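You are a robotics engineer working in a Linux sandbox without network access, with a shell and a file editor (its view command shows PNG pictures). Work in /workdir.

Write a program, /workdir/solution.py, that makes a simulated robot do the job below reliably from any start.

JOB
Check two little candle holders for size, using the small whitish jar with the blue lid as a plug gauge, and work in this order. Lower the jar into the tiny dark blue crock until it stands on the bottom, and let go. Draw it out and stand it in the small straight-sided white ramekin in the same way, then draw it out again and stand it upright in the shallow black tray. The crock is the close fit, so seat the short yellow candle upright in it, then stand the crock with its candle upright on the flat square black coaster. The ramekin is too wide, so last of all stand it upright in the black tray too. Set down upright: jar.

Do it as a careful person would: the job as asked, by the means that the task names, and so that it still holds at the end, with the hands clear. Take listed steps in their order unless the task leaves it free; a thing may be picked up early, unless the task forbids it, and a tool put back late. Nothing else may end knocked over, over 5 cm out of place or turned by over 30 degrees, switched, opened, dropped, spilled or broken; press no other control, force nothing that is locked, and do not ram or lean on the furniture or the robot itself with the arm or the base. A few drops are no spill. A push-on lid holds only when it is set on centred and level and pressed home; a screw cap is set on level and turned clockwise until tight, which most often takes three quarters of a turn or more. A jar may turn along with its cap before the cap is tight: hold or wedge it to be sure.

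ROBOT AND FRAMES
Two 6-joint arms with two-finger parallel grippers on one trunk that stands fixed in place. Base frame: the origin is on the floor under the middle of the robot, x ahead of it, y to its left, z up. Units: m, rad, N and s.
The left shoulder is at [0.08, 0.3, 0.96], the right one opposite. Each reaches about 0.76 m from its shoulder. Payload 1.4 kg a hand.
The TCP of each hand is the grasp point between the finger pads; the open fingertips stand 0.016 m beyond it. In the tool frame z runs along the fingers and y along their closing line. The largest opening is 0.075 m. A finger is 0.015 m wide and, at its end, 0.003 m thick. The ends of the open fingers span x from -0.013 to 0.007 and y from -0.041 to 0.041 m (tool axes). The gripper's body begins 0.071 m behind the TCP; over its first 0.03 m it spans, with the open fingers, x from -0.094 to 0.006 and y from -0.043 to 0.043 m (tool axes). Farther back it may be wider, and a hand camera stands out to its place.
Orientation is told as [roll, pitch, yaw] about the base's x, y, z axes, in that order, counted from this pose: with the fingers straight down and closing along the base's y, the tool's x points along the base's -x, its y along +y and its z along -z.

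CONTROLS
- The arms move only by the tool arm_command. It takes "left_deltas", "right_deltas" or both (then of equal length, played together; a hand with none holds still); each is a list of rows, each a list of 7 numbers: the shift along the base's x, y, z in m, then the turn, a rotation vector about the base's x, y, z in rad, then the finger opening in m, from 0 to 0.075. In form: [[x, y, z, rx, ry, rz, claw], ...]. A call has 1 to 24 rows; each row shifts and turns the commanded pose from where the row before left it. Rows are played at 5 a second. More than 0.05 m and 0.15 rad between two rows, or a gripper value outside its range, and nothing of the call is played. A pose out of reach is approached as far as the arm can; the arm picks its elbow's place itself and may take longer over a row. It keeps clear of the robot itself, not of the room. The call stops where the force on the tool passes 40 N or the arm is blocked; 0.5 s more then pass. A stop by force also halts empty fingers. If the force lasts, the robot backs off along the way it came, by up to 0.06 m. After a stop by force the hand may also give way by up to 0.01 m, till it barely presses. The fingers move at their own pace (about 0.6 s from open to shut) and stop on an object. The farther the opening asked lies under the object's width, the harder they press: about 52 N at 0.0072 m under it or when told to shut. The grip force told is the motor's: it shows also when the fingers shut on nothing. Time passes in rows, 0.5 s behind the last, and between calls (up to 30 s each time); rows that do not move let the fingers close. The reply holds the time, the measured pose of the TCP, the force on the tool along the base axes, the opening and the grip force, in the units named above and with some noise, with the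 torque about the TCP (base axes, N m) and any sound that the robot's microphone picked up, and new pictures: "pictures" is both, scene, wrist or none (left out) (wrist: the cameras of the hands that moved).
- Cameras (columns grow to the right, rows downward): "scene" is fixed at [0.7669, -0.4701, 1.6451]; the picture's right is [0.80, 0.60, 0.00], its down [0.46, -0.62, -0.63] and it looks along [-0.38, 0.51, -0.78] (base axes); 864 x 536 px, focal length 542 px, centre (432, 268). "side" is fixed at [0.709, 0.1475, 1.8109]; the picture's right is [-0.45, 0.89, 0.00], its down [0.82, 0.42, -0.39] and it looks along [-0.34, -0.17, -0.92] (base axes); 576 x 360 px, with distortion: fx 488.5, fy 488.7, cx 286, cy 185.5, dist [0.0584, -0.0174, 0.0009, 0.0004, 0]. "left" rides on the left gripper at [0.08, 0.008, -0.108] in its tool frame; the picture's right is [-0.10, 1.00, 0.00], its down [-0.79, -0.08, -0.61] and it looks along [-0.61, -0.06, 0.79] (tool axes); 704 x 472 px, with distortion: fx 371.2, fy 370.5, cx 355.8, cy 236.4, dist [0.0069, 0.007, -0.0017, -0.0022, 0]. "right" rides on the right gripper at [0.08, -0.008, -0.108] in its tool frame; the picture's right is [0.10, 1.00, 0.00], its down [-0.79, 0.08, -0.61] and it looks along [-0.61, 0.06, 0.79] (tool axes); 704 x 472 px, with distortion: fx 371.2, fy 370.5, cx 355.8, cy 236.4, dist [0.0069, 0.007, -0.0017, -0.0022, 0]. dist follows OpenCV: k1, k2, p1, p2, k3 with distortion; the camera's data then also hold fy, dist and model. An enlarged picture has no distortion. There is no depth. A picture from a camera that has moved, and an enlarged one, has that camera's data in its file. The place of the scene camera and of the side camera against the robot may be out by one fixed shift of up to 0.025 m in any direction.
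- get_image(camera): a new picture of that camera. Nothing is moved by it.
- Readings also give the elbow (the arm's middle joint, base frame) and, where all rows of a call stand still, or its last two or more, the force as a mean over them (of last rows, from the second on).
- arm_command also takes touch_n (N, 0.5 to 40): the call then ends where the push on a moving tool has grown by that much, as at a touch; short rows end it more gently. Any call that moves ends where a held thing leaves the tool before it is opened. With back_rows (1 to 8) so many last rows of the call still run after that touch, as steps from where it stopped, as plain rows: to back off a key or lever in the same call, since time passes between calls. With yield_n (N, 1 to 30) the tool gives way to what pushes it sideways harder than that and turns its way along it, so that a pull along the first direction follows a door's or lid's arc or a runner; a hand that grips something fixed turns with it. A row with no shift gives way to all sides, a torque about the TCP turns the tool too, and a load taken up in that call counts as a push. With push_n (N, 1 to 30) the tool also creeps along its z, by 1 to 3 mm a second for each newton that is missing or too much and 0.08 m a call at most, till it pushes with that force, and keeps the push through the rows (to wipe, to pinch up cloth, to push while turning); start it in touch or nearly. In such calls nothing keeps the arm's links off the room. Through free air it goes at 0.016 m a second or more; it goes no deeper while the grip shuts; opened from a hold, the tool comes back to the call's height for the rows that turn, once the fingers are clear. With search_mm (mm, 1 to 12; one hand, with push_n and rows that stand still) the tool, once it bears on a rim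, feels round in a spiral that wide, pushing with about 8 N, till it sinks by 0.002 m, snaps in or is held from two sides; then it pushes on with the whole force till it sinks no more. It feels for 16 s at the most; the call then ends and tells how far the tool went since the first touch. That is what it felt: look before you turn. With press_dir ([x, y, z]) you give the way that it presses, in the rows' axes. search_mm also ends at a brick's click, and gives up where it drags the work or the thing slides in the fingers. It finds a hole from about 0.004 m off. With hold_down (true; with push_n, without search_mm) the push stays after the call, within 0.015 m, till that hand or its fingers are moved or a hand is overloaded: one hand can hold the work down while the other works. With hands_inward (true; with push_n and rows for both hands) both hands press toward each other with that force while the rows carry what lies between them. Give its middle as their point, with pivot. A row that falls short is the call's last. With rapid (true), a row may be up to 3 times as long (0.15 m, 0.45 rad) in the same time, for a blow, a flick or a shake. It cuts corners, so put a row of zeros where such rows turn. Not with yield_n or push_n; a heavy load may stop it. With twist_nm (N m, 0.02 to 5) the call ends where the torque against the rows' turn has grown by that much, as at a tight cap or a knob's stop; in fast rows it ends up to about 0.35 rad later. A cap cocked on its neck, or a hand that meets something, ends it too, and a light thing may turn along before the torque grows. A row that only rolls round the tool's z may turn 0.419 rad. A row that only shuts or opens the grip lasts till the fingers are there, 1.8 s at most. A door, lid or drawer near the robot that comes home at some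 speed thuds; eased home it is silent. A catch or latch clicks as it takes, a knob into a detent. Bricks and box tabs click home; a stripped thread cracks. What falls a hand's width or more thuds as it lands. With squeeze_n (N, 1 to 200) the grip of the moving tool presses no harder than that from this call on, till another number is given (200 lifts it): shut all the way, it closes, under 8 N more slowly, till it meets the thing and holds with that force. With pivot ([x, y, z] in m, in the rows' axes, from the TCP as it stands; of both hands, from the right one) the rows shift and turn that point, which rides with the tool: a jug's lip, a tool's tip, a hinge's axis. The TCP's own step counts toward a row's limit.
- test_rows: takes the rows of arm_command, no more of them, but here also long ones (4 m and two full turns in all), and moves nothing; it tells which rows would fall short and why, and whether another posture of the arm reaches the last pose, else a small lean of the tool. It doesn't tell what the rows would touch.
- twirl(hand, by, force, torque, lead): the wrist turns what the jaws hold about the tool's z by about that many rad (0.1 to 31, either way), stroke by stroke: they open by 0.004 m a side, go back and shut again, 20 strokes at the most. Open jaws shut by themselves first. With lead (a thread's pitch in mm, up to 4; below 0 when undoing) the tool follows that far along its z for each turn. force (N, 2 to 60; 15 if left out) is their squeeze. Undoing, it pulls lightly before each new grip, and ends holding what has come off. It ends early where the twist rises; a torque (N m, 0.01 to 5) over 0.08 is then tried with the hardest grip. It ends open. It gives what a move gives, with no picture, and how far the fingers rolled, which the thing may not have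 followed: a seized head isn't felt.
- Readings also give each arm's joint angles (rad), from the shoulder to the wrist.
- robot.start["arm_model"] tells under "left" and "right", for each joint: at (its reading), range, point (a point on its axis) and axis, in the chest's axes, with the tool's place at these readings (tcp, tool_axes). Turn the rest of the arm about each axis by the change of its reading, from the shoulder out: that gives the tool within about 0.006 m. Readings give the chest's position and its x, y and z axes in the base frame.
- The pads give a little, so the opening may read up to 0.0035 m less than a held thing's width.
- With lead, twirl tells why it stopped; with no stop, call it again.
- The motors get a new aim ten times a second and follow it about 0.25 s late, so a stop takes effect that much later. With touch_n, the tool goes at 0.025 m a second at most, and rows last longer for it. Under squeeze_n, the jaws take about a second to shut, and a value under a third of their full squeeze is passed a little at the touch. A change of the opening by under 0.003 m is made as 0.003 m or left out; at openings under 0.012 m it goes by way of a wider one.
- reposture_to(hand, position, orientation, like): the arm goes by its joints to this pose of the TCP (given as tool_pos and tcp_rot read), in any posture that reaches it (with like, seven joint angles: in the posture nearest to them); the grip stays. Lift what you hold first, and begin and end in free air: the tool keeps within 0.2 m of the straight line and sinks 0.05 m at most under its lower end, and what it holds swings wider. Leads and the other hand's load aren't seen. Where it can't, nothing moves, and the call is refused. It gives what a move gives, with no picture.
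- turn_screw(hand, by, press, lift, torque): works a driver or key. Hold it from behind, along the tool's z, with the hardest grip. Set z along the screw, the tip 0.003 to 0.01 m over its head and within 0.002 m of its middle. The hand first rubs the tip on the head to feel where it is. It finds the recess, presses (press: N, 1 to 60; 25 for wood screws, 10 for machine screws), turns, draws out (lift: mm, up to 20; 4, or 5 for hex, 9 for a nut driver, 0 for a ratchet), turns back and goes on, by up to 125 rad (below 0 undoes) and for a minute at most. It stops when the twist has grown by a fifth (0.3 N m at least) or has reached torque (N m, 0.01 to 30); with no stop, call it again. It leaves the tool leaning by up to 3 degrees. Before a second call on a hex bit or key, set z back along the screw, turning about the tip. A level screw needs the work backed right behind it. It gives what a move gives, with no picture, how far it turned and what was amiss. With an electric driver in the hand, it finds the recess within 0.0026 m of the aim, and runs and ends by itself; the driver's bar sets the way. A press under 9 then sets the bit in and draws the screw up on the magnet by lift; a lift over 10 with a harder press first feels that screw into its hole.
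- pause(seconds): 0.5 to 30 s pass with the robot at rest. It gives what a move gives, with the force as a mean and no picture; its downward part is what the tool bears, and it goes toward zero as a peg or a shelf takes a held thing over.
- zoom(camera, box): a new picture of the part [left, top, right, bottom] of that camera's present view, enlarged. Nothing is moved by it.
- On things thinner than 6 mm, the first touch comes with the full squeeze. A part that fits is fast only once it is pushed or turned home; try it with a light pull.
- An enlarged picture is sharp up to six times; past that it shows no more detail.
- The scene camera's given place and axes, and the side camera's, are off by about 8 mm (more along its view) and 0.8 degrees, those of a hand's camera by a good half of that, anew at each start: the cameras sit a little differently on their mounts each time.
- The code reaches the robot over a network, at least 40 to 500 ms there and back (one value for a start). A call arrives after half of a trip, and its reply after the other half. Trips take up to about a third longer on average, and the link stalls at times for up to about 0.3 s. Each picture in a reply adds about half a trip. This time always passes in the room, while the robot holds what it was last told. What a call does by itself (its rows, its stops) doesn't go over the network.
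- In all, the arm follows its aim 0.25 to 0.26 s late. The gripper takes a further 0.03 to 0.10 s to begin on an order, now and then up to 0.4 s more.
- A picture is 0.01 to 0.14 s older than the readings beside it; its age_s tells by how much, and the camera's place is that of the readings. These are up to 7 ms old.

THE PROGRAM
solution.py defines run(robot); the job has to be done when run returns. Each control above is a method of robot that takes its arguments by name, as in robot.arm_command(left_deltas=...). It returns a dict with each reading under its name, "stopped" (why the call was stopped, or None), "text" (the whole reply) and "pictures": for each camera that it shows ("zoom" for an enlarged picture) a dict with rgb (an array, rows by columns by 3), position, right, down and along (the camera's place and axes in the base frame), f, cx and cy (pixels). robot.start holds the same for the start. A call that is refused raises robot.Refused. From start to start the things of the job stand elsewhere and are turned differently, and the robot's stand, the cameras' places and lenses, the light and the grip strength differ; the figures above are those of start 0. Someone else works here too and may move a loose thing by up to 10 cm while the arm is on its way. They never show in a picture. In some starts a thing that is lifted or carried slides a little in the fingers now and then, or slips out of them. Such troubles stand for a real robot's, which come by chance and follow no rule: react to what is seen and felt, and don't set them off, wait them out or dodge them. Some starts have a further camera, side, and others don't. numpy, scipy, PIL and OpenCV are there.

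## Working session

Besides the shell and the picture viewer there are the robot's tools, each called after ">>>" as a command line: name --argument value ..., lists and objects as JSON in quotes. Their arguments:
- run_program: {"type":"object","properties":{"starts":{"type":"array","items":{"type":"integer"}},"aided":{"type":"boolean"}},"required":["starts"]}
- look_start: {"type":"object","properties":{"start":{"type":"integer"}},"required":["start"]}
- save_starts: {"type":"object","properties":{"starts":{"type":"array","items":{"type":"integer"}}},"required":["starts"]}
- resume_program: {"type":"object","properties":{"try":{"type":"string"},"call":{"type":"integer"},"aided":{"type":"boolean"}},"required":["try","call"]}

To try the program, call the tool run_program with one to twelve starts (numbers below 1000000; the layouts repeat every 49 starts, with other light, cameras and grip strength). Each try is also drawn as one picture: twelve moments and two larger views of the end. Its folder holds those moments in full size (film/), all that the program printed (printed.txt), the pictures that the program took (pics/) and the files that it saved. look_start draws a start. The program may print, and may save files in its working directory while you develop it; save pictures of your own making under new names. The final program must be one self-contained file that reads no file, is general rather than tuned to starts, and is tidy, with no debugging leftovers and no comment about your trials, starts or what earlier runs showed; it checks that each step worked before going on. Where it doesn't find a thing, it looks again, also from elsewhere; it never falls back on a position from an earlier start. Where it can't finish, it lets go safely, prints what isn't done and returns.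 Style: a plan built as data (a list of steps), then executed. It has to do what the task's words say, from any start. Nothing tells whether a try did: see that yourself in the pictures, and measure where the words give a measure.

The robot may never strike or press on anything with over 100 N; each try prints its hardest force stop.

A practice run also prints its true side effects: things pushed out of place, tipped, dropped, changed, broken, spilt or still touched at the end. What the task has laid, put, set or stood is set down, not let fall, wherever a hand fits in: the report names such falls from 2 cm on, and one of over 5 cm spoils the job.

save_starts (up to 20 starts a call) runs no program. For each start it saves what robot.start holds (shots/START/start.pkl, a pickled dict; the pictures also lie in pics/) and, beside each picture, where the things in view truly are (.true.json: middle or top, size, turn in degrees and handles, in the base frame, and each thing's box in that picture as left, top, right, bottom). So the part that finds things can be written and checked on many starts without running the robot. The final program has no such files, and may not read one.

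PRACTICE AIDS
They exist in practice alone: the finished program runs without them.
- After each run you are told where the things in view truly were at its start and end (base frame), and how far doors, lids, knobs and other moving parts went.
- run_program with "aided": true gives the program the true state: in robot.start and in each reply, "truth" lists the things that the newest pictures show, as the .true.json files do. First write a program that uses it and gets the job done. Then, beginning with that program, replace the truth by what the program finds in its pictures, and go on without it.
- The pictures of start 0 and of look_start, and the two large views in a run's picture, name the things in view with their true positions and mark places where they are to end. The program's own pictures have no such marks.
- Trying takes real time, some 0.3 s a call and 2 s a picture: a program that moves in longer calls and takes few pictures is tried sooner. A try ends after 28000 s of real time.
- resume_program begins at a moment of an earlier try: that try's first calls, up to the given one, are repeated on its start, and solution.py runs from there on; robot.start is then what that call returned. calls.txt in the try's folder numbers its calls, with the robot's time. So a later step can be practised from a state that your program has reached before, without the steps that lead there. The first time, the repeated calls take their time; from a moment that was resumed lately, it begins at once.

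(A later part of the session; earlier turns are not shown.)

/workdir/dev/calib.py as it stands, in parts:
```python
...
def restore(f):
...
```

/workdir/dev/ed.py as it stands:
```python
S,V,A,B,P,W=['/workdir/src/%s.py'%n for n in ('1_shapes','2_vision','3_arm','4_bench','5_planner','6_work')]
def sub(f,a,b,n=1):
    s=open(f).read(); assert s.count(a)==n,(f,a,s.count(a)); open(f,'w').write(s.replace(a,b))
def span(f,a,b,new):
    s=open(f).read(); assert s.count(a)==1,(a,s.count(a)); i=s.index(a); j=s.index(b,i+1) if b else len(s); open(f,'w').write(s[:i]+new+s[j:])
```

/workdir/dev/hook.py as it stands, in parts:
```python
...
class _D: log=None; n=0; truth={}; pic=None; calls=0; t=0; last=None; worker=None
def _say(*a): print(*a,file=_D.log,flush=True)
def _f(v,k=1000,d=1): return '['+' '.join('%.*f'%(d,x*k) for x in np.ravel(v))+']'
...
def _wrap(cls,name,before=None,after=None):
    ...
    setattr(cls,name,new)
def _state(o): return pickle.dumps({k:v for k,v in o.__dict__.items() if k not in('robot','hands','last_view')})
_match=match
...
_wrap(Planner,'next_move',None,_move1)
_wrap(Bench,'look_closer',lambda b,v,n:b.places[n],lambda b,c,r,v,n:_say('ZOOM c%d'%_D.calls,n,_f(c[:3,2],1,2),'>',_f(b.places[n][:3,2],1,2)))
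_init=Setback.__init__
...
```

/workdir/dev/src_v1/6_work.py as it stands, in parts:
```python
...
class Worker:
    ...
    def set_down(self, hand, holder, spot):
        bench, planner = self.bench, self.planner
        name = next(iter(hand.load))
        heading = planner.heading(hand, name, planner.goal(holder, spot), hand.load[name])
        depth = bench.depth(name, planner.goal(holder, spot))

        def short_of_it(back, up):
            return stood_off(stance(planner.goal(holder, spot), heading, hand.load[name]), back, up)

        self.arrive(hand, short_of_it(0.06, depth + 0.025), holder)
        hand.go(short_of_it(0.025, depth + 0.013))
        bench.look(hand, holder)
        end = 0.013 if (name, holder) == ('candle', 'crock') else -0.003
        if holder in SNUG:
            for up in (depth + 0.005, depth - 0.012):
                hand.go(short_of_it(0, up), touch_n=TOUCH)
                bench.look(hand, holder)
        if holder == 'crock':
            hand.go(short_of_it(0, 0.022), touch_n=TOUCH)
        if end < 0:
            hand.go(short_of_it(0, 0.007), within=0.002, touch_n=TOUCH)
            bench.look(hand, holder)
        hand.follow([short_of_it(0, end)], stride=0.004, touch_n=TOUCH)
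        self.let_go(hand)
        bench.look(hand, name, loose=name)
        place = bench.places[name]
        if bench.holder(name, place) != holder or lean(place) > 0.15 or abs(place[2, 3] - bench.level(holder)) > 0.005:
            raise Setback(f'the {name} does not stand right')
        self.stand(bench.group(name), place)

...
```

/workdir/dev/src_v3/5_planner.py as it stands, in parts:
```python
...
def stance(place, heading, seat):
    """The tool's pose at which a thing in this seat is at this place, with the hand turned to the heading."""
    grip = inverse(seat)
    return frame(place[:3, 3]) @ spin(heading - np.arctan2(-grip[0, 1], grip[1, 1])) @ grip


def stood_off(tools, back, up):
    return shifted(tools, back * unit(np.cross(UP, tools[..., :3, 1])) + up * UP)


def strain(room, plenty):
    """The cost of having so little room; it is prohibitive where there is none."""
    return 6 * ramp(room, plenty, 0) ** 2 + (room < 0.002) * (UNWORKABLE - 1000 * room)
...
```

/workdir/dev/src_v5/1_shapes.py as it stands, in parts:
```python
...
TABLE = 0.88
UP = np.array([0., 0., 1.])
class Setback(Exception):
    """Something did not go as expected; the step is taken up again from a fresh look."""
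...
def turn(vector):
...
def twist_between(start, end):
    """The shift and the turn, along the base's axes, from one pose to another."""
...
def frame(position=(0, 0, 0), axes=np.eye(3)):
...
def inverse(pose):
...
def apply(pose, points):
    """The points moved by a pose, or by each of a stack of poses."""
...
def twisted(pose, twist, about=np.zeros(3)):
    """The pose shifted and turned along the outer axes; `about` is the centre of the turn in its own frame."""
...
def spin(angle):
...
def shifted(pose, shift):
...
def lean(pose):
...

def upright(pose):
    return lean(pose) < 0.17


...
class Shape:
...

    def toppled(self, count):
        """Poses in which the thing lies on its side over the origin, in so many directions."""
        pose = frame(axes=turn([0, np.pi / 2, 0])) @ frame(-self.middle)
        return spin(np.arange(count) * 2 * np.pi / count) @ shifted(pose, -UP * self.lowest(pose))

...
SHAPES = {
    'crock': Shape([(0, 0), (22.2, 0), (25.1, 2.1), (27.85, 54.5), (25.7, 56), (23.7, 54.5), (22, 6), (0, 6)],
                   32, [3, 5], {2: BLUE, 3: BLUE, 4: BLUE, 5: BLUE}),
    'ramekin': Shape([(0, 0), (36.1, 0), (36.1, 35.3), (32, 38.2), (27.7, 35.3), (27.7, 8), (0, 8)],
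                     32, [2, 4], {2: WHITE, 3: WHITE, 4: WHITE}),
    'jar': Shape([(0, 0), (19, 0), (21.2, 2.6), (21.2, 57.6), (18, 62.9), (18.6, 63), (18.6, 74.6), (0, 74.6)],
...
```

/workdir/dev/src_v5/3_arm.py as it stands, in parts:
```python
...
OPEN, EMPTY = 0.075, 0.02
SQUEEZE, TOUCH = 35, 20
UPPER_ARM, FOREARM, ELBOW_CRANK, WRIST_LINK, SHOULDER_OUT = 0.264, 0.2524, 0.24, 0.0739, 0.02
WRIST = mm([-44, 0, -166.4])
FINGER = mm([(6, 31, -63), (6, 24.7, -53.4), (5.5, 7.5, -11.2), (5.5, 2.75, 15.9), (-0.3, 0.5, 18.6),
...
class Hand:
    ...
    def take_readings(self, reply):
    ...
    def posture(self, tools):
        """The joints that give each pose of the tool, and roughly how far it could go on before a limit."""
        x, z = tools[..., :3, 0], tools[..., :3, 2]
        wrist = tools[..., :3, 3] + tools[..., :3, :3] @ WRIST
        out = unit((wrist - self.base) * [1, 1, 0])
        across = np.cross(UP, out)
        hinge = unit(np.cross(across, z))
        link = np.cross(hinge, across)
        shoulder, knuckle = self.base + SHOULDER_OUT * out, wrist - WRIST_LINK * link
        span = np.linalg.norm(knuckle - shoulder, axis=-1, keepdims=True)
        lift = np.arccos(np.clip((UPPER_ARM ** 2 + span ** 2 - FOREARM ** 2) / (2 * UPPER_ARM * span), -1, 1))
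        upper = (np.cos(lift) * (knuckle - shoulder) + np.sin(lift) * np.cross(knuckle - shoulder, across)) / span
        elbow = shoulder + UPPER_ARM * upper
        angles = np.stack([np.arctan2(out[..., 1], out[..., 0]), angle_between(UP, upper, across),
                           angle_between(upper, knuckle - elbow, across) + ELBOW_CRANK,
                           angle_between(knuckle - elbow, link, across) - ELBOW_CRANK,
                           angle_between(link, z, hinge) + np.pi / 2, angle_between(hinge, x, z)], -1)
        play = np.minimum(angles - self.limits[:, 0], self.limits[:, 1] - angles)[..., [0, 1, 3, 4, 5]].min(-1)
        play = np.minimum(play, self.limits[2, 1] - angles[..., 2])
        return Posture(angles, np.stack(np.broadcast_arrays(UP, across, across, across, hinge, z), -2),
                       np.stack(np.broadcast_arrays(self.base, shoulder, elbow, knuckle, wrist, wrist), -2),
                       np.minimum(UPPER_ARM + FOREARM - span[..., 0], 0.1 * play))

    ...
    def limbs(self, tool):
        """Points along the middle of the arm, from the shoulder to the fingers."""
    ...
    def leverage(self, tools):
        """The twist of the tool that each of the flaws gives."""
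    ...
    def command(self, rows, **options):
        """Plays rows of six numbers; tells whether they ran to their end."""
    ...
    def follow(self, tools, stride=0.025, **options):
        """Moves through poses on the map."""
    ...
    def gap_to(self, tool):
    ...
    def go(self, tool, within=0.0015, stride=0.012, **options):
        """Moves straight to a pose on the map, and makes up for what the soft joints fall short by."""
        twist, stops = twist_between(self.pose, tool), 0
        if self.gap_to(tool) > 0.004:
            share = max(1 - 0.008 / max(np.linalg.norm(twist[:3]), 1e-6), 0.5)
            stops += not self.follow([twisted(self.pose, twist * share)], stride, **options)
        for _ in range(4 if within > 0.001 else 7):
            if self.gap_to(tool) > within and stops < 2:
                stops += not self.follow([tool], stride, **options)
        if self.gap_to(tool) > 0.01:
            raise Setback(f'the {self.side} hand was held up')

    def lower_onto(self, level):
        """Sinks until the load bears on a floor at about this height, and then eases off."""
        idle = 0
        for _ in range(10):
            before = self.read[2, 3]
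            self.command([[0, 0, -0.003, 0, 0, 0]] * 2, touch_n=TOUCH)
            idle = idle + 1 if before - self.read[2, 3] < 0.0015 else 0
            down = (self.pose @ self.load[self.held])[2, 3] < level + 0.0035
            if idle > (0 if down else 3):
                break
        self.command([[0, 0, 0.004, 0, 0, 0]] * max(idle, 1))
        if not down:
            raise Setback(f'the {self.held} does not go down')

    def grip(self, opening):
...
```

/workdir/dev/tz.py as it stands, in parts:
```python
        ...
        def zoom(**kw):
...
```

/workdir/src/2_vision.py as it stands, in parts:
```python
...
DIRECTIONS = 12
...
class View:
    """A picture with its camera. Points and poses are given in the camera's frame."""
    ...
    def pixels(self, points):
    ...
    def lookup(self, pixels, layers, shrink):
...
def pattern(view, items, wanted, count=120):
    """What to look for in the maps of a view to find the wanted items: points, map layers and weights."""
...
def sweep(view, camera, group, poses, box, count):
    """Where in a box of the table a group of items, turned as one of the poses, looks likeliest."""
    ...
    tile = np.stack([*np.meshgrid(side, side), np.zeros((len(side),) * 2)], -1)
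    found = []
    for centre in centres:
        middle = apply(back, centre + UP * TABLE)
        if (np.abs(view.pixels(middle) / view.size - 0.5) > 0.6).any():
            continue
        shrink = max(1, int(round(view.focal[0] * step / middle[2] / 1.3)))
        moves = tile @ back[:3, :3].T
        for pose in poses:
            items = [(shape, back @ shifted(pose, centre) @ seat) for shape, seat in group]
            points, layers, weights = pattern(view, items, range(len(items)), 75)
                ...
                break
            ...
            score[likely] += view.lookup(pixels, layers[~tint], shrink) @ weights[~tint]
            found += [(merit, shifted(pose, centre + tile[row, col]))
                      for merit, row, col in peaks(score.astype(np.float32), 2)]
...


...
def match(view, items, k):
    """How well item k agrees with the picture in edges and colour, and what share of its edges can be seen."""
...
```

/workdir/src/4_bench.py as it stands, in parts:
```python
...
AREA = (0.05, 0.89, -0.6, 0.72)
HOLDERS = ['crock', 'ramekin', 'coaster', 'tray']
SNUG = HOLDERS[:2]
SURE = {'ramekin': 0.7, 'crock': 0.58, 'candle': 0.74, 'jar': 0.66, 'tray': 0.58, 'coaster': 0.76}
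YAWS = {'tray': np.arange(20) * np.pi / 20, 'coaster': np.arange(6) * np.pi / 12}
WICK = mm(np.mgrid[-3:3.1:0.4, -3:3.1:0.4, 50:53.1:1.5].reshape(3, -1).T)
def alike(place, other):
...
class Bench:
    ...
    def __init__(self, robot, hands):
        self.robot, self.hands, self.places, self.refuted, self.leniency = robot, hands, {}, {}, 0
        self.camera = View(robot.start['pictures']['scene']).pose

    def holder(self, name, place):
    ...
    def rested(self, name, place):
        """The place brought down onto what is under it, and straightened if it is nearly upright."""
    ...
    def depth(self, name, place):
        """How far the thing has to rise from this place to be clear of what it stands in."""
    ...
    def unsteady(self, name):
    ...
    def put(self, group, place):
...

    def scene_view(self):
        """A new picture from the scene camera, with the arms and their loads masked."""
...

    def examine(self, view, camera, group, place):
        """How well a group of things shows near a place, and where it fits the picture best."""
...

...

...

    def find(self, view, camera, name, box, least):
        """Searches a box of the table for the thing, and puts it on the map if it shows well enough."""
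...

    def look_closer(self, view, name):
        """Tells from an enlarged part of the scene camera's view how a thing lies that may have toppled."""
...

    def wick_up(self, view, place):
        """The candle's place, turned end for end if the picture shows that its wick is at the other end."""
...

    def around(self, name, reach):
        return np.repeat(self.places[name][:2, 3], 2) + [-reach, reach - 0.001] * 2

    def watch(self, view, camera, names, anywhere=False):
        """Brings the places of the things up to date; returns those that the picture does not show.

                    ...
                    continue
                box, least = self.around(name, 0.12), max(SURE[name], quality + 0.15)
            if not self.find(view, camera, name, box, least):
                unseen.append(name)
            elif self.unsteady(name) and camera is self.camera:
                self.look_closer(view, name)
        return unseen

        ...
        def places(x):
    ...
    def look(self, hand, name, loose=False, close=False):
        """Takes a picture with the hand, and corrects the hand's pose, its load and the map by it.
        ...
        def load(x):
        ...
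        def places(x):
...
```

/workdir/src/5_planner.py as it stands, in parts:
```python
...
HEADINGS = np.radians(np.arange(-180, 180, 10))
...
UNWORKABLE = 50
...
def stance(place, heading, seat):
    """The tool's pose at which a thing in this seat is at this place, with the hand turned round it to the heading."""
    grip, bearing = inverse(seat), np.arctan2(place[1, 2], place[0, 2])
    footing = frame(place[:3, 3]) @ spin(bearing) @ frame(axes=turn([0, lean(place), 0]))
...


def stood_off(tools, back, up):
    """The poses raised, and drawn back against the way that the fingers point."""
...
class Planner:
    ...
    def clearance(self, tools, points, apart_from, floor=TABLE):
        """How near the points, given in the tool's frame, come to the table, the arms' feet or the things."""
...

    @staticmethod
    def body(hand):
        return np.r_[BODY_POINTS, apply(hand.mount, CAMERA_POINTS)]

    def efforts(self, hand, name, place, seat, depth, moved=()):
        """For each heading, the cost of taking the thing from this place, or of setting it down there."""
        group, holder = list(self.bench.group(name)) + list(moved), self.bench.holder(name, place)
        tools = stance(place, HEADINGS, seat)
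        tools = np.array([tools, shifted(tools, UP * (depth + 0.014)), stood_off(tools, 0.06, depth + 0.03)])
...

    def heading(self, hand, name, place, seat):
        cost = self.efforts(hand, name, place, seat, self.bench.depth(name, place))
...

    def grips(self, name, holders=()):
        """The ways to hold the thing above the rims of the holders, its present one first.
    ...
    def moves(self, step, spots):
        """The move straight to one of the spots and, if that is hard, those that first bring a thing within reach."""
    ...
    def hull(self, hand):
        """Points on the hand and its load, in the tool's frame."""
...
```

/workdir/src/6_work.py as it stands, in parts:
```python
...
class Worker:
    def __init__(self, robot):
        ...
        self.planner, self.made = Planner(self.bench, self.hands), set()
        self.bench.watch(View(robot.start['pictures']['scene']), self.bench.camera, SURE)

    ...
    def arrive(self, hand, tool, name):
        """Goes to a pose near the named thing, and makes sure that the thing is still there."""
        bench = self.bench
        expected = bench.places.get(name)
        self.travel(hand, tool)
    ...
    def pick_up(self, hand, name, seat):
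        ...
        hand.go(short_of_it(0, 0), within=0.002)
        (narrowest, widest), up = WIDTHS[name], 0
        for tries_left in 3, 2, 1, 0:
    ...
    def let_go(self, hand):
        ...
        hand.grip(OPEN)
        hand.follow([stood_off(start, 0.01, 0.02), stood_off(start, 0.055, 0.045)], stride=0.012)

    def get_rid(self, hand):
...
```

```bash
cd /workdir/runs/027_start31 && awk '/^L27 /,/^W36 /' dbg.txt | cut -c1-150; python - <<'E'
import pickle
for k in range(29,37):
    t=pickle.load(open('looks/w%03d.pkl'%k,'rb')); j=t[6]['jar']; print(k,t[7],j['centre'],j.get('tilt'),j['call'])
print(j)
E
awk '/^W39 /,0' dbg.txt | grep -v '^  c' | grep -v '^W' | cut -c1-170 | head -50
```

```text
L27 c238 l jar: ram 0.48/0.3 cro 0.52/1.0 coa 0.99/0.9 jar 0.87/1.0 | jump[0.6 -1.1 -0.0][0.0 -0.1 -0.1] z0.0 lean0.1 0.3s 
  c239 t526 l n20 d[-300.1 217.1 82.9] got[-304.1 217.0 80.1] F[-2 -3 -6] o75.0 g0 
ZOOM c241 jar [0.00 0.00 1.00] > [0.00 0.00 1.00]
W30 c241 unseen ['tray'] moved ['jar[11 8]'] maperr ram[8 14] cro[6 12] can[9 12] tra[-61 -481] coa[8 7] jar[8 14] jar axis[0.00 0.00 1.00] truetilt 0
  c242 t536 l n20 d[116.1 -87.3 2.8] got[116.5 -84.0 0.8] F[-2 -0 -4] o75.0 g0 
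  c243 t540 r n20 d[129.4 11.9 -0.6] got[127.4 10.2 0.4] F[2 -3 3] o75.0 g0 
W31 c244 unseen ['tray'] moved [] maperr ram[8 14] cro[6 12] can[9 12] tra[-61 -481] coa[8 7] jar[8 14] jar axis[0.00 0.00 1.00] truetilt 0 tray axis[
  c245 t548 l n20 d[41.1 -139.5 2.0] got[39.9 -141.8 4.1] F[-3 2 -3] o75.0 g0 
  c246 t553 r n20 d[119.6 92.0 -1.0] got[122.8 94.0 0.4] F[2 -3 4] o75.0 g0 
W32 c247 unseen ['tray'] moved [] maperr ram[8 14] cro[6 12] can[9 12] tra[-61 -481] coa[8 7] jar[8 14] jar axis[0.00 0.00 1.00] truetilt 0 tray axis[
  c248 t561 l n20 d[-152.7 226.2 -2.1] got[-151.2 224.6 -0.4] F[1 -3 -2] o75.0 g0 
  c249 t567 r n24 d[-248.0 -103.4 -1.4] got[-249.3 -103.3 -3.8] F[-1 -3 2] o75.0 g0 
  c250 t572 l n20 d[168.0 -130.5 -18.2] got[166.6 -128.1 -19.0] F[-4 -1 -4] o75.0 g0 
W33 c251 unseen ['tray'] moved [] maperr ram[8 14] cro[6 12] can[9 12] tra[-62 -481] coa[8 7] jar[8 14] jar axis[0.00 0.00 1.00] truetilt 0 tray axis[
  c252 t578 l n20 d[6.7 -163.9 0.7] got[6.8 -162.9 0.3] F[-3 1 -3] o75.0 g0 
W34 c253 unseen [] moved ['tray[534 -254]'] maperr ram[8 14] cro[6 12] can[9 12] tra[473 -735] coa[8 7] jar[8 14] jar axis[0.00 0.00 1.00] truetilt 0 
MOVE left jar > ramekin [0 0 0] tilt 50 effort 2.4 
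  c254 t585 l n20 d[128.6 67.4 -62.8] got[131.5 63.7 -58.4] F[-2 -0 0] o75.0 g0 
ZOOM c256 jar [0.38 -0.92 -0.01] > [0.40 -0.92 0.00]
W35 c256 unseen ['tray'] moved ['jar[-43 109]'] maperr ram[8 14] cro[6 12] can[9 12] tra[473 -735] coa[8 7] jar[8 13] jar axis[0.40 -0.92 0.00] trueti
SETBACK c256 the jar has been moved
  c257 t591 l n20 d[-307.2 229.5 75.6] got[-308.9 229.6 67.9] F[-0 -3 -4] o75.0 g0 
ZOOM c259 jar [0.39 -0.92 -0.01] > [0.40 -0.92 0.00]
W36 c259 unseen ['tray'] moved ['jar[0 -0]'] maperr ram[8 14] cro[6 12] can[9 12] tra[473 -735] coa[8 7] jar[8 13] jar axis[0.40 -0.92 0.00] truetilt 
29 223 [0.465, 0.246, 0.944] 4 223
30 240 [0.512, 0.296, 0.917] 0 240
31 244 [0.512, 0.296, 0.917] 0 244
32 247 [0.512, 0.296, 0.917] 0 247
33 251 [0.512, 0.296, 0.917] 0 251
34 253 [0.512, 0.296, 0.917] 0 253
35 255 [0.484, 0.372, 0.901] 90 255
36 258 [0.484, 0.372, 0.901] 90 258
{'name': 'miniature jar', 'centre': [0.484, 0.372, 0.901], 'size': [0.042, 0.042, 0.075], 'yaw': 24.0, 'tilt': 90, 'foot_top_z': [0.872, 0.93], 'call': 258}
L28 c271 l jar: ram 0.00/0.0 cro 0.00/0.0 coa 0.00/0.0 jar 0.88/1.0 | jump[10.9 7.5 1.2][0.6 -1.2 -0.2] z21.4 lean89.8 0.3s 
L29 c274 l jar: ram 0.00/0.0 cro 0.00/0.0 jar 0.84/1.0 | jump[-0.6 0.2 0.0][-0.0 -0.0 -0.1] z21.2 lean89.7 0.2s 
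L30 c277 l jar: ram 0.00/0.0 jar 0.80/1.0 | jump[-0.3 -1.2 -0.1][-0.1 -0.2 -0.1] z22.5 lean90.8 0.2s 
L31 c291 l None: jar 0.85/0.8 ram 0.91/0.4 | jump[1.1 2.3 1.4][-0.7 0.8 0.3] slip[-0.9 0.2 -0.7] lean85.1 0.2s 
L32 c295 l None: jar 0.82/0.8 ram 0.96/0.4 | jump[-0.8 1.1 0.2][0.1 0.3 -0.1] slip[0.1 0.0 -0.2] lean89.4 0.2s 
L33 c298 l None: jar 0.82/0.8 ram 0.93/0.2 | jump[-0.1 1.0 0.2][0.2 0.1 -0.1] slip[-0.1 0.0 0.1] lean90.1 0.2s 
L34 c306 l jar: ram 0.91/0.4 jar 0.94/1.0 | jump[0.3 -0.6 0.4][-0.0 0.1 0.3] z21.2 lean90.0 0.2s 
MOVE left jar > None [450 150 880] tilt 60 effort 5.7 
L35 c309 l jar: ram 0.78/0.4 jar 0.88/0.8 | jump[-0.1 0.9 1.2][-0.2 -0.3 -0.0] z22.4 lean90.4 0.2s 
L36 c312 l jar: jar 0.92/1.0 | jump[-0.0 1.6 -0.2][-0.0 0.1 -0.0] z21.4 lean89.7 0.2s 
L37 c316 l jar: jar 0.85/1.0 | jump[-0.4 1.1 -0.7][0.1 -0.1 0.0] z21.0 lean89.6 0.2s 
L38 c326 l None: jar 0.80/0.8 ram 0.89/0.5 cro 0.71/1.0 can 0.90/1.0 coa 0.00/0.0 | jump[-4.5 3.3 -2.3][1.0 -0.1 -0.1] slip[1.1 -0.0 -0.4] lean2.8 0.3s 
L39 c329 l None: jar 0.72/0.8 ram 0.80/0.4 cro 0.60/0.9 can 1.00/1.0 coa 0.94/0.1 | jump[-1.0 -0.6 0.2][0.1 -0.2 0.2] slip[-0.0 0.0 0.0] lean0.6 0.3s 
L40 c332 l None: jar 0.71/0.9 ram 0.78/0.4 cro 0.64/0.9 can 0.98/1.0 coa 0.00/0.2 | jump[-0.4 0.2 0.7][0.1 -0.1 0.0] slip[-0.0 0.1 0.0] lean0.1 0.3s 
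L41 c340 l jar: ram 0.92/0.5 cro 0.68/1.0 can 0.91/1.0 coa 1.00/0.4 jar 0.81/0.9 | jump[-1.1 -1.0 0.6][-0.1 -0.3 -0.3] z0.4 lean1.0 0.4s 
ZOOM c344 jar [0.00 0.00 1.00] > [0.00 0.00 1.00]
MOVE left jar > ramekin [0 0 0] tilt 55 effort 1.9 
L42 c358 l jar: ram 0.94/1.0 cro 0.86/0.6 can 0.92/1.0 coa 0.99/0.7 jar 0.77/1.0 | jump[0.5 3.2 0.7][0.0 -0.6 0.1] z0.2 lean0.3 0.4s 
L43 c362 l jar: ram 0.85/0.9 cro 0.84/0.5 can 0.90/0.8 coa 1.00/0.7 jar 0.78/1.0 | jump[-0.8 -0.2 1.0][0.0 0.0 0.0] z0.2 lean0.4 0.4s 
L44 c365 l jar: ram 0.80/0.7 cro 0.79/0.5 can 1.00/0.5 coa 1.00/0.6 jar 0.79/1.0 | jump[-0.5 -0.4 0.3][0.1 -0.1 0.2] z-0.2 lean0.2 0.4s 
  TEXT time_s: 832.0 | left_tool_pos: [0.4753, 0.1677, 0.9722] | left_tcp_rot: [0.026, -0.962, -0.255] | left_ft_force: [-0.6, 0.6, -2.5] | left_moment: [-0.03, -0.08, -0
SETBACK c374 the jar has slipped out of the fingers
ZOOM c380 jar [0.00 0.00 1.00] > [0.00 0.00 1.00]
MOVE left jar > ramekin [0 0 0] tilt 45 effort 2.8 
L45 c392 l None: ram 0.92/0.4 cro 0.83/0.9 can 0.94/1.0 coa 0.99/0.4 jar 0.83/1.0 | jump[1.8 8.6 5.6][-0.4 -2.6 0.2] 1.4s 
MOVE left jar > ramekin [0 0 0] tilt 55 effort 4.2 
L46 c395 l jar: ram 0.92/1.0 cro 0.88/1.0 coa 1.00/1.0 jar 0.81/1.0 | jump[0.0 1.3 -1.0][0.2 0.2 -0.2] z0.8 lean0.3 0.3s 
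L47 c401 l jar: ram 0.84/1.0 cro 0.79/0.7 coa 1.00/1.0 jar 0.82/1.0 | jump[-1.2 -0.9 0.6][0.1 0.1 0.0] z1.0 lean0.8 0.3s 
L48 c407 l jar: ram 0.91/1.0 cro 0.98/0.5 coa 1.00/1.0 jar 0.85/1.0 | jump[0.0 1.0 0.5][0.1 -0.1 0.1] z0.4 lean0.6 0.3s 
L49 c415 l ramekin: jar 0.79/0.8 ram 0.91/0.6 | jump[2.2 -0.6 -2.1][-0.0 0.0 -0.1] slip[3.9 0.2 1.8] lean1.4 rel[-28.8 -11.1 81.5] true[-30 -11 83] 0.3s 
L50 c419 l ramekin: jar 0.81/0.8 ram 0.91/0.5 | jump[-0.1 0.5 0.6][0.1 0.1 -0.0] slip[-0.1 -0.0 0.2] lean0.1 rel[-12.6 -1.3 74.9] true[-14 -1 77] 0.3s 
L51 c425 l ramekin: jar 0.79/0.8 ram 0.81/0.6 | jump[-0.3 0.4 0.2][0.0 -0.0 -0.0] slip[0.2 -0.1 -0.2] lean0.3 rel[0.7 0.9 60.6] true[0 1 62] 0.3s 
L52 c428 l ramekin: jar 0.85/0.6 ram 0.90/0.7 | jump[-0.4 0.9 0.3][0.1 0.1 0.1] slip[0.4 -0.0 -0.1] lean0.9 rel[-1.5 1.1 45.6] true[-1 1 48] 0.3s 
L53 c436 l jar: ram 0.92/0.7 jar 0.95/0.8 | jump[0.2 1.0 0.9][0.2 0.0 0.2] z8.4 lean0.7 0.2s 
MOVE left jar > tray [65 12 0] tilt 60 effort 12.5 
L54 c439 l jar: ram 0.91/0.7 cro 0.95/0.4 jar 0.90/0.8 | jump[-0.0 -1.5 0.8][-0.0 -0.2 0.1] 0.3s 
L55 c445 l jar: ram 0.94/0.7 jar 0.92/0.7 | jump[-0.2 0.6 0.7][0.2 -0.0 0.1] 0.3s 
L56 c448 l jar: ram 0.85/0.8 jar 0.83/0.7 | jump[-0.6 1.2 0.6][0.1 -0.0 0.0] 0.3s 
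SETBACK c465 the tray is not where it should be
L57 c465 l tray: jar 0.82/0.9 tra 0.01/0.7 | jump[-0.8 -0.1 0.7][-0.1 -0.1 -0.0] slip[0.0 0.0 0.0] lean0.3 rel[51.7 109.7 86.1] true[-18 -381 930] z0.0 lean0.0 0.3s FAIL 
MOVE left jar > None [500 -50 880] tilt 58 effort 20.7 
L58 c486 l None: jar 0.79/0.8 can 0.84/1.0 tra 0.00/0.7 coa 0.99/0.5 | jump[-0.9 2.2 -0.3][0.5 -0.4 -0.1] slip[3.4 0.1 3.8] lean1.3 0.3s 
L59 c490 l None: jar 0.79/0.8 can 0.83/1.0 tra 0.00/0.7 coa 0.93/0.6 | jump[-0.5 -0.1 -0.1][-0.1 -0.2 0.2] slip[0.0 0.1 -0.0] lean0.5 0.3s 
L60 c493 l None: jar 0.78/0.8 can 0.92/0.7 tra 0.00/0.7 coa 0.88/0.7 | jump[-0.5 -0.4 0.5][-0.1 -0.1 0.0] slip[-0.2 0.1 0.1] lean0.4 0.3s 
L61 c501 l jar: can 0.76/1.0 tra 0.00/0.7 coa 0.90/0.7 jar 0.85/0.9 | jump[-0.1 -0.7 1.3][0.0 -0.1 0.2] z0.2 lean0.7 0.4s 
MOVE right jar > tray [-65 -12 0] tilt 60 effort 14.6 
L62 c507 r None: ram 0.50/0.3 cro 0.87/1.0 can 0.98/1.0 tra 0.07/0.6 coa 0.92/0.7 jar 0.93/1.0 | jump[5.3 12.2 6.3][1.5 -1.5 0.7] 1.9s 
MOVE right jar > tray [-65 -12 0] tilt 60 effort 14.3 
L63 c510 r jar: ram 0.85/1.0 cro 0.82/1.0 tra 0.00/0.9 coa 0.47/0.6 jar 0.91/0.9 | jump[-0.5 0.8 -1.4][-0.4 -0.0 0.0] 0.4s 
L64 c516 r jar: ram 0.92/1.0 cro 0.89/1.0 can 0.95/0.4 tra 0.00/0.3 coa 0.04/0.3 jar 0.89/1.0 | jump[0.2 -0.0 -0.1][-0.1 -0.2 0.0] 0.5s 
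```

```bash
cd /workdir/dev && python - <<'E'
from calib import *
R='/workdir/runs/027_start31/'
B,H,pic,name,k,truth=restore(R+'looks/027.pkl'); B.look(H,name,**k)
pl=Planner(B,[H]); print('map jar',B.places['jar'][:3,3], 'hand corr',np.round(twist_between(H.read,H.pose)*1000))
B.places={'jar':frame([0.512+.008,0.296+.013,TABLE])}
f=open(R+'moves.pkl','rb'); st=pickle.load(f)
while True:
    c,h,rows,kw,a=pickle.load(f)
    if c==254:
        T=H.read
        for r in rows:
            T=twisted(T,r[:6]); P=twisted(T,H.leverage(T)@H.flaws); print(np.round(P[:3,3],3),'%.3f'%pl.clearance(P,pl.hull(H),(),0))
        print(a['text'][:200]); break
    if c>238 and h=='left': H.take_readings(a)
E
```

```text
map jar [0.50878208 0.30222367 0.88003634] hand corr [ -8.   4.   7.   7. -44.  21.]
[0.335 0.232 1.033] 0.088
[0.341 0.236 1.031] 0.091
[0.348 0.239 1.028] 0.094
[0.354 0.243 1.025] 0.097
[0.36  0.246 1.022] 0.101
[0.367 0.25  1.019] 0.105
[0.373 0.253 1.016] 0.109
[0.379 0.257 1.013] 0.113
[0.386 0.26  1.011] 0.107
[0.392 0.264 1.008] 0.100
[0.399 0.267 1.005] 0.094
[0.405 0.271 1.002] 0.088
[0.411 0.274 0.999] 0.082
[0.418 0.278 0.996] 0.076
[0.424 0.281 0.994] 0.070
[0.43  0.285 0.991] 0.065
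[0.437 0.288 0.988] 0.060
[0.443 0.292 0.985] 0.055
[0.449 0.295 0.982] 0.051
[0.456 0.299 0.979] 0.046
time_s: 584.6
left_tool_pos: [0.4658, 0.2922, 0.9763]
left_tcp_rot: [0.021, -0.838, 0.124]
left_ft_force: [-2.0, -0.2, 0.5]
left_moment: [0.01, 0.09, -0.03]
left_opening: 0.075
left_grip_force: 0.1
le
```

```bash
cd /workdir && cat > /tmp/lag.py <<'E'
import glob,re,numpy as np
res=[];low={}
for d in sorted(glob.glob('/workdir/runs/02[3-7]*')):
    try: L=open(d+'/dbg.txt').read().split('\n')
    except: continue
    lag=np.zeros(3);worst=0
    for l in L:
        m=re.match(r'  c(\d+) t(\d+) (\w) n(\d+) d\[(.*?)\] got\[(.*?)\]',l)
        if m and m[4]=='1':
            lag=lag+np.array(m[5].split(),float)-np.array(m[6].split(),float); 
            if np.linalg.norm(lag)>worst: worst=np.linalg.norm(lag); c=m[1]
        else:
            if worst: res.append((round(worst,1),d[-11:],c))
            lag=np.zeros(3);worst=0
        if re.match(r'L\d+',l):
            for n,q,s in re.findall(r'(\w\w\w) (\d\.\d\d)/(\d\.\d)',l):
                if float(s)>=0.5: low.setdefault(n,[]).append(float(q))
res.sort(reverse=True); print(len(res),res[:30]); print(np.percentile([r[0] for r in res],[50,90,99]))
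for n,q in low.items(): q=np.array(q); print(n,len(q),(q<0.15).sum(),(q<0.25).sum(),(q<0.4).sum())
E
python /tmp/lag.py
```

```text
875 [(np.float64(40.1), '027_start31', '124'), (np.float64(40.0), '027_start31', '134'), (np.float64(22.9), '027_start38', '51'), (np.float64(21.0), '025_start21', '98'), (np.float64(20.6), '027_start38', '181'), (np.float64(20.5), '027_start38', '179'), (np.float64(20.3), '025_start35', '43'), (np.float64(19.8), '025_start25', '27'), (np.float64(19.7), '024_start28', '72'), (np.float64(19.4), '025_start25', '70'), (np.float64(18.9), '027_start29', '187'), (np.float64(18.8), '027_start39', '86'), (np.float64(18.8), '027_start31', '115'), (np.float64(18.8), '027_start19', '22'), (np.float64(18.7), '027_start38', '187'), (np.float64(18.4), '027_start19', '159'), (np.float64(18.2), '025_start25', '313'), (np.float64(18.1), '025_start21', '255'), (np.float64(17.7), '027_start31', '43'), (np.float64(17.7), '025_start26', '132'), (np.float64(17.6), '027_start38', '216'), (np.float64(17.4), '027_start39', '200'), (np.float64(17.4), '027_start29', '87'), (np.float64(17.4), '025_start25', '81'), (np.float64(17.2), '027_start33', '172'), (np.float64(17.2), '025_start21', '52'), (np.float64(17.0), '024_start28', '180'), (np.float64(16.8), '027_start19', '196'), (np.float64(16.8), '023_start27', '387'), (np.float64(16.6), '027_start38', '127')]
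[ 3.7    9.62  19.478]
ram 604 2 6 8
cro 641 1 4 12
can 398 56 60 76
jar 668 3 8 13
tra 273 17 20 22
coa 289 4 4 6
```

```bash
cd /workdir/dev && cp -r ../src src_v6 && python - <<'E'
from ed import *
# --- shapes
sub(S,'''def upright(pose):
''','''def bearing(pose):
    """The direction, seen from above, in which the pose leans."""
    return np.arctan2(pose[1, 2], pose[0, 2])


def upright(pose):
''')
sub(S,'''    def toppled(self, count):
        """Poses in which the thing lies on its side over the origin, in so many directions."""
        pose = frame(axes=turn([0, np.pi / 2, 0])) @ frame(-self.middle)
''','''    def toppled(self, count, tilt=np.pi / 2):
        """Poses in which the thing lies or leans over the origin, in so many directions."""
        pose = frame(axes=turn([0, tilt, 0])) @ frame(-self.middle)
''')
# --- vision
span(V,"        for pose in poses:\n            items = [(shape, back @ shifted(pose, centre)","            found += [(merit, shifted",'''        for k, pose in enumerate(poses):
            items = [(shape, back @ shifted(pose, centre) @ seat) for shape, seat in group]
            points, layers, weights = pattern(view, items, range(len(items)), 75)
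            tint = layers >= DIRECTIONS

            def merits(moves, part):
                return view.lookup(view.pixels(moves[..., None, :] + points[part]), layers[part], shrink) @ weights[part]

            if k == 0 and merits(2 * moves, tint).max() < 0.15 * weights[tint].sum():
                break
            score = merits(moves, tint)
            likely = score > 0.45 * weights[tint].sum()
            score[likely] += merits(moves[likely], ~tint)
''')
# --- arm
sub(A,"np.minimum(UPPER_ARM + FOREARM - span[..., 0], 0.1 * play))","np.minimum(UPPER_ARM + FOREARM - span[..., 0], 0.1 * (play - 0.06)))")
span(A,"        twist, stops = twist_between(self.pose, tool), 0\n","    def lower_onto",'''        twist, stops, lag = twist_between(self.pose, tool), 0, np.zeros(3)
        if self.gap_to(tool) > 0.004:
            share = max(1 - 0.008 / max(np.linalg.norm(twist[:3]), 1e-6), 0.5)
            stops += not self.follow([twisted(self.pose, twist * share)], stride, **options)
        for _ in range(4 if within > 0.001 else 7):
            if self.gap_to(tool) > within and stops < 2 and np.linalg.norm(lag) < GIVE:
                stops += not self.follow([tool], stride, **options)
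                lag += (tool - self.pose)[:3, 3]
        if self.gap_to(tool) > (0.01 if np.linalg.norm(lag) < GIVE else within):
            self.command([[*-lag / 4, 0, 0, 0]] * 4)
            raise Setback(f'the {self.side} hand was held up')

    def rear(self):
        """Raises the arm from the shoulder, which the limits of the other joints cannot hinder."""
        joints = self.posture(self.read)
        shoulder = frame(joints.points[1])
        self.follow(shoulder @ frame(axes=turn(np.outer([-0.08, -0.16], joints.axes[1]))) @ inverse(shoulder) @ self.pose)

''')
sub(A,"SQUEEZE, TOUCH = 35, 20\n","SQUEEZE, TOUCH = 35, 20\nGIVE = 0.028\n")
# --- planner
span(P,"    grip, bearing = inverse(seat)","def stood_off",'''    grip = inverse(seat)
    footing = frame(place[:3, 3]) @ spin(bearing(place)) @ frame(axes=turn([0, lean(place), 0]))
    return footing @ spin(heading - bearing(place) - np.arctan2(-grip[0, 1], grip[1, 1])) @ grip


def headings(place):
    return HEADINGS if upright(place) else HEADINGS + bearing(place)


''')
sub(P,"tools = stance(place, HEADINGS, seat)","tools = stance(place, headings(place), seat)")
span(P,"    def heading(self","    def grips",'''    def heading(self, hand, name, place, seat, former=None):
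        """The best heading for taking or leaving the thing there; it keeps close to the former one, if any."""
        cost = self.efforts(hand, name, place, seat, self.bench.depth(name, place))
        if former is None:
            cost += self.whim * self.random.uniform(size=len(cost))
        else:
            cost += 400 * (1 - np.cos(headings(place) - former))
        if cost.min() >= UNWORKABLE:
            raise Setback(f'the {hand.side} hand has no room to work with the {name} there')
        return headings(place)[cost.argmin()]

''')
# --- work
span(W,"        bench = self.bench\n        heading = self.planner.heading(hand, name, bench.places[name], seat)","        (narrowest, widest)",'''        bench, planner = self.bench, self.planner
        heading = planner.heading(hand, name, bench.places[name], seat)

        def short_of_it(back, up):
            place = bench.places[name]
            return stood_off(stance(place, planner.heading(hand, name, place, seat, heading), seat), back, up)

        self.arrive(hand, short_of_it(0.06, 0.045), name)
        hand.go(short_of_it(0.025, 0.015))
        bench.look(hand, name)
        hand.go(short_of_it(0, 0), within=0.002)
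''')
sub(W,'''        hand.follow([stood_off(start, 0.01, 0.02), stood_off(start, 0.055, 0.045)], stride=0.012)
''','''        if not hand.follow([stood_off(start, 0.01, 0.02), stood_off(start, 0.055, 0.045)], stride=0.012):
            hand.rear()
''')
# --- bench
span(B,"    def scene_view(self)","    def examine",'''    def scene_view(self, about=None):
        """A new picture from the scene camera, with the arms and their loads masked; enlarged if about a point."""
        back, whole = inverse(self.camera), self.first_view
        if about is None:
            view = View(self.robot.get_image(camera='scene')['pictures']['scene'])
        else:
            middle = apply(back, about)
            half = whole.size / 2 / np.clip(middle[2] / whole.focal[0] / 0.0005, 2, 6)
            centre = np.clip(whole.pixels(middle), half, whole.size - half)
            box = np.r_[centre - half, centre + half].astype(int).tolist()
            view = View(self.robot.zoom(camera='scene', box=box)['pictures']['zoom'], enlarged=True)
        for hand in self.hands:
            loads = [apply(hand.pose @ seat, SHAPES[name].middle) for name, seat in hand.load.items()]
            for point in apply(back, [*hand.limbs(hand.pose), *loads]):
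                centre = tuple(np.round(view.pixels(point)).astype(int).tolist())
                cv2.circle(view.blocked, centre, int(0.045 * view.focal[0] / max(point[2], 0.1)), 1, -1)
        return view

''')
sub(B,"""        self.camera = View(robot.start['pictures']['scene']).pose
""","""        self.first_view = View(robot.start['pictures']['scene'])
        self.camera = self.first_view.pose
""")
sub(W,"self.bench.watch(View(robot.start['pictures']['scene']), self.bench.camera, SURE)","self.bench.watch(self.bench.first_view, self.bench.camera, SURE)")
span(B,"    def find(self","    def wick_up",'''    def sightings(self, view, camera, name, box):
        """The likeliest places for the thing in a box of the table, each with its quality; the best comes first."""
        group, shape, on_table = self.group(name), SHAPES[name], frame(UP * TABLE)
        items = [(SHAPES[n], seat) for n, seat in group.items()]
        guesses = sweep(view, camera, items, on_table @ spin(YAWS.get(name, np.zeros(1))), box, 5)
        guesses += [self.places[holder] for holder in SNUG if holder in self.places and name not in HOLDERS]
        if self.unsteady(name):
            box = self.around(self.places[name], 0.24) if box is AREA else box
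            tilts = LEANS if view.enlarged else LEANS[:1]
            poses = on_table @ np.concatenate([shape.toppled(16, tilt) for tilt in tilts])
            guesses += [self.places[name], *sweep(view, camera, items, poses, box, 10)]
        found = [self.examine(view, camera, group, self.rested(name, guess)) for guess in guesses]
        found = [(quality - 0.1 * sum(alike(place, other) for other in self.refuted.get(name, ())), place)
                 for quality, place in found]
        return sorted(found, key=lambda entry: -entry[0])

    def hunt(self, name, leads):
        """The best sighting of a thing that may have toppled, in enlarged parts of the scene camera's view."""
        best, searched = (0, None), []
        for lead in leads:
            middle = apply(lead, SHAPES[name].middle)
            if best[0] < 0.8 and len(searched) < 4 and all(np.abs(middle - other).max() > 0.08 for other in searched):
                view = self.scene_view(about=middle)
                quality, place = self.sightings(view, self.camera, name, self.around(lead, 0.12))[0]
                if quality > best[0]:
                    best = quality, self.wick_up(view, place) if name == 'candle' else place
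                searched.append(middle)
        return best

    def find(self, view, camera, name, box, least):
        """Searches a box of the table for the thing, and puts it on the map if it shows well enough."""
        found = self.sightings(view, camera, name, box)
        quality, place = found[0] if found else (0, None)
        if self.unsteady(name):
            leads = [place for quality, place in found if quality > 0.3]
            closer = self.hunt(name, leads[:1] + [self.places[name]] + leads[1:] if camera is self.camera else leads[:1])
            if closer[0] > CLOSE - self.leniency or camera is self.camera:
                (quality, place), least = closer, CLOSE - self.leniency
        if quality >= least:
            self.put(self.group(name), self.rested(name, place))
        return quality >= least

''')
sub(B,'''    def around(self, name, reach):
        return np.repeat(self.places[name][:2, 3], 2) + [-reach, reach - 0.001] * 2
''','''    @staticmethod
    def around(place, reach):
        return np.repeat(place[:2, 3], 2) + [-reach, reach - 0.001] * 2
''')
sub(B,"box, least = self.around(name, 0.12), max","box, least = self.around(place, 0.12), max")
sub(B,'''            elif self.unsteady(name) and camera is self.camera:
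                self.look_closer(view, name)
''','')
sub(B,"YAWS = {","CLOSE = 0.6\nLEANS = np.radians([90, 65, 40, 115])\nYAWS = {")
s=open('hook.py').read()
a=s.index("_wrap(Bench,'look_closer'"); b=s.index('\n',a)
s=s[:a]+"_wrap(Bench,'hunt',None,lambda b,c,r,n,leads:_say('HUNT c%d'%_D.calls,n,'%.2f'%r[0],*([_f(apply(r[1],SHAPES[n].middle),1000,0),_f(r[1][:3,2],1,2)] if r[0] else []),'true',_f(_D.truth.get(n,{}).get('centre',0),1000,0),_D.truth.get(n,{}).get('tilt')))"+s[b:]
s=s.replace("('robot','hands','last_view')","('robot','hands','last_view','first_view')")
open('hook.py','w').write(s)
E
cat tz.py; grep -l ZOOM ../runs/*/dbg.txt
```

```text
from dw import *
import time,os
for run in sorted(glob.glob('/workdir/runs/02[3-9]*/looks/'))[int(sys.argv[1])::2]:
    for w in sorted(glob.glob(run+'w*.pkl')):
        B,v,pic,camera,names,k,truth,calls=restore_w(w)
        if not os.path.exists(run+'z%03d.pkl'%(calls+1)): continue
        n=[calls]
        def zoom(**kw):
            n[0]+=1
            if not os.path.exists(run+'z%03d.pkl'%n[0]): n[0]-=1
            z=pickle.load(open(run+'z%03d.pkl'%n[0],'rb'))
            s=min(1,v.focal[0]*v.size[0]/(kw['box'][2]-kw['box'][0])/z['f'])
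            if run<'/workdir/runs/026': z['rgb']=cv2.resize(z['rgb'],None,fx=s,fy=s,interpolation=cv2.INTER_AREA); z.update({q:z[q]*s for q in ('f','fy','cx','cy') if q in z}); print('%.2f'%s,end=' ')
            return {'pictures':{'zoom':z}}
        B.robot=types.SimpleNamespace(zoom=zoom); t=time.time()
        ex=B.examine; L=[]
        def e(view,c,g,p):
            r=ex(view,c,g,p)
            if view.enlarged: L.append((round(float(r[0]),2),next(iter(g)),bool(upright(r[1]))))
            return r
        B.examine=e
        un=B.watch(v,B.camera,names,**k); ref=np.median([apply(B.places[q],SHAPES[q].middle)[:2]-truth[q]['centre'][:2] for q in B.places if q in truth],0)
        print(w[14:].replace('/looks',''),un,'%.1fs'%(time.time()-t),*['| %s ax%s true %s err%s best up %.2f lie %.2f'%(q,np.round(B.places[q][:3,2],1),truth[q]['tilt'],np.round((apply(B.places[q],SHAPES[q].middle)[:2]-truth[q]['centre'][:2]-ref)*1000),max([l[0] for l in L if l[1]==q and l[2]],default=0),max([l[0] for l in L if l[1]==q and not l[2]],default=0)) for q in B.refuted if q in B.places],flush=True)
../runs/024_start28/dbg.txt
../runs/025_start19/dbg.txt
../runs/025_start23/dbg.txt
../runs/025_start26/dbg.txt
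../runs/027_start29/dbg.txt
../runs/027_start30/dbg.txt
../runs/027_start31/dbg.txt
```

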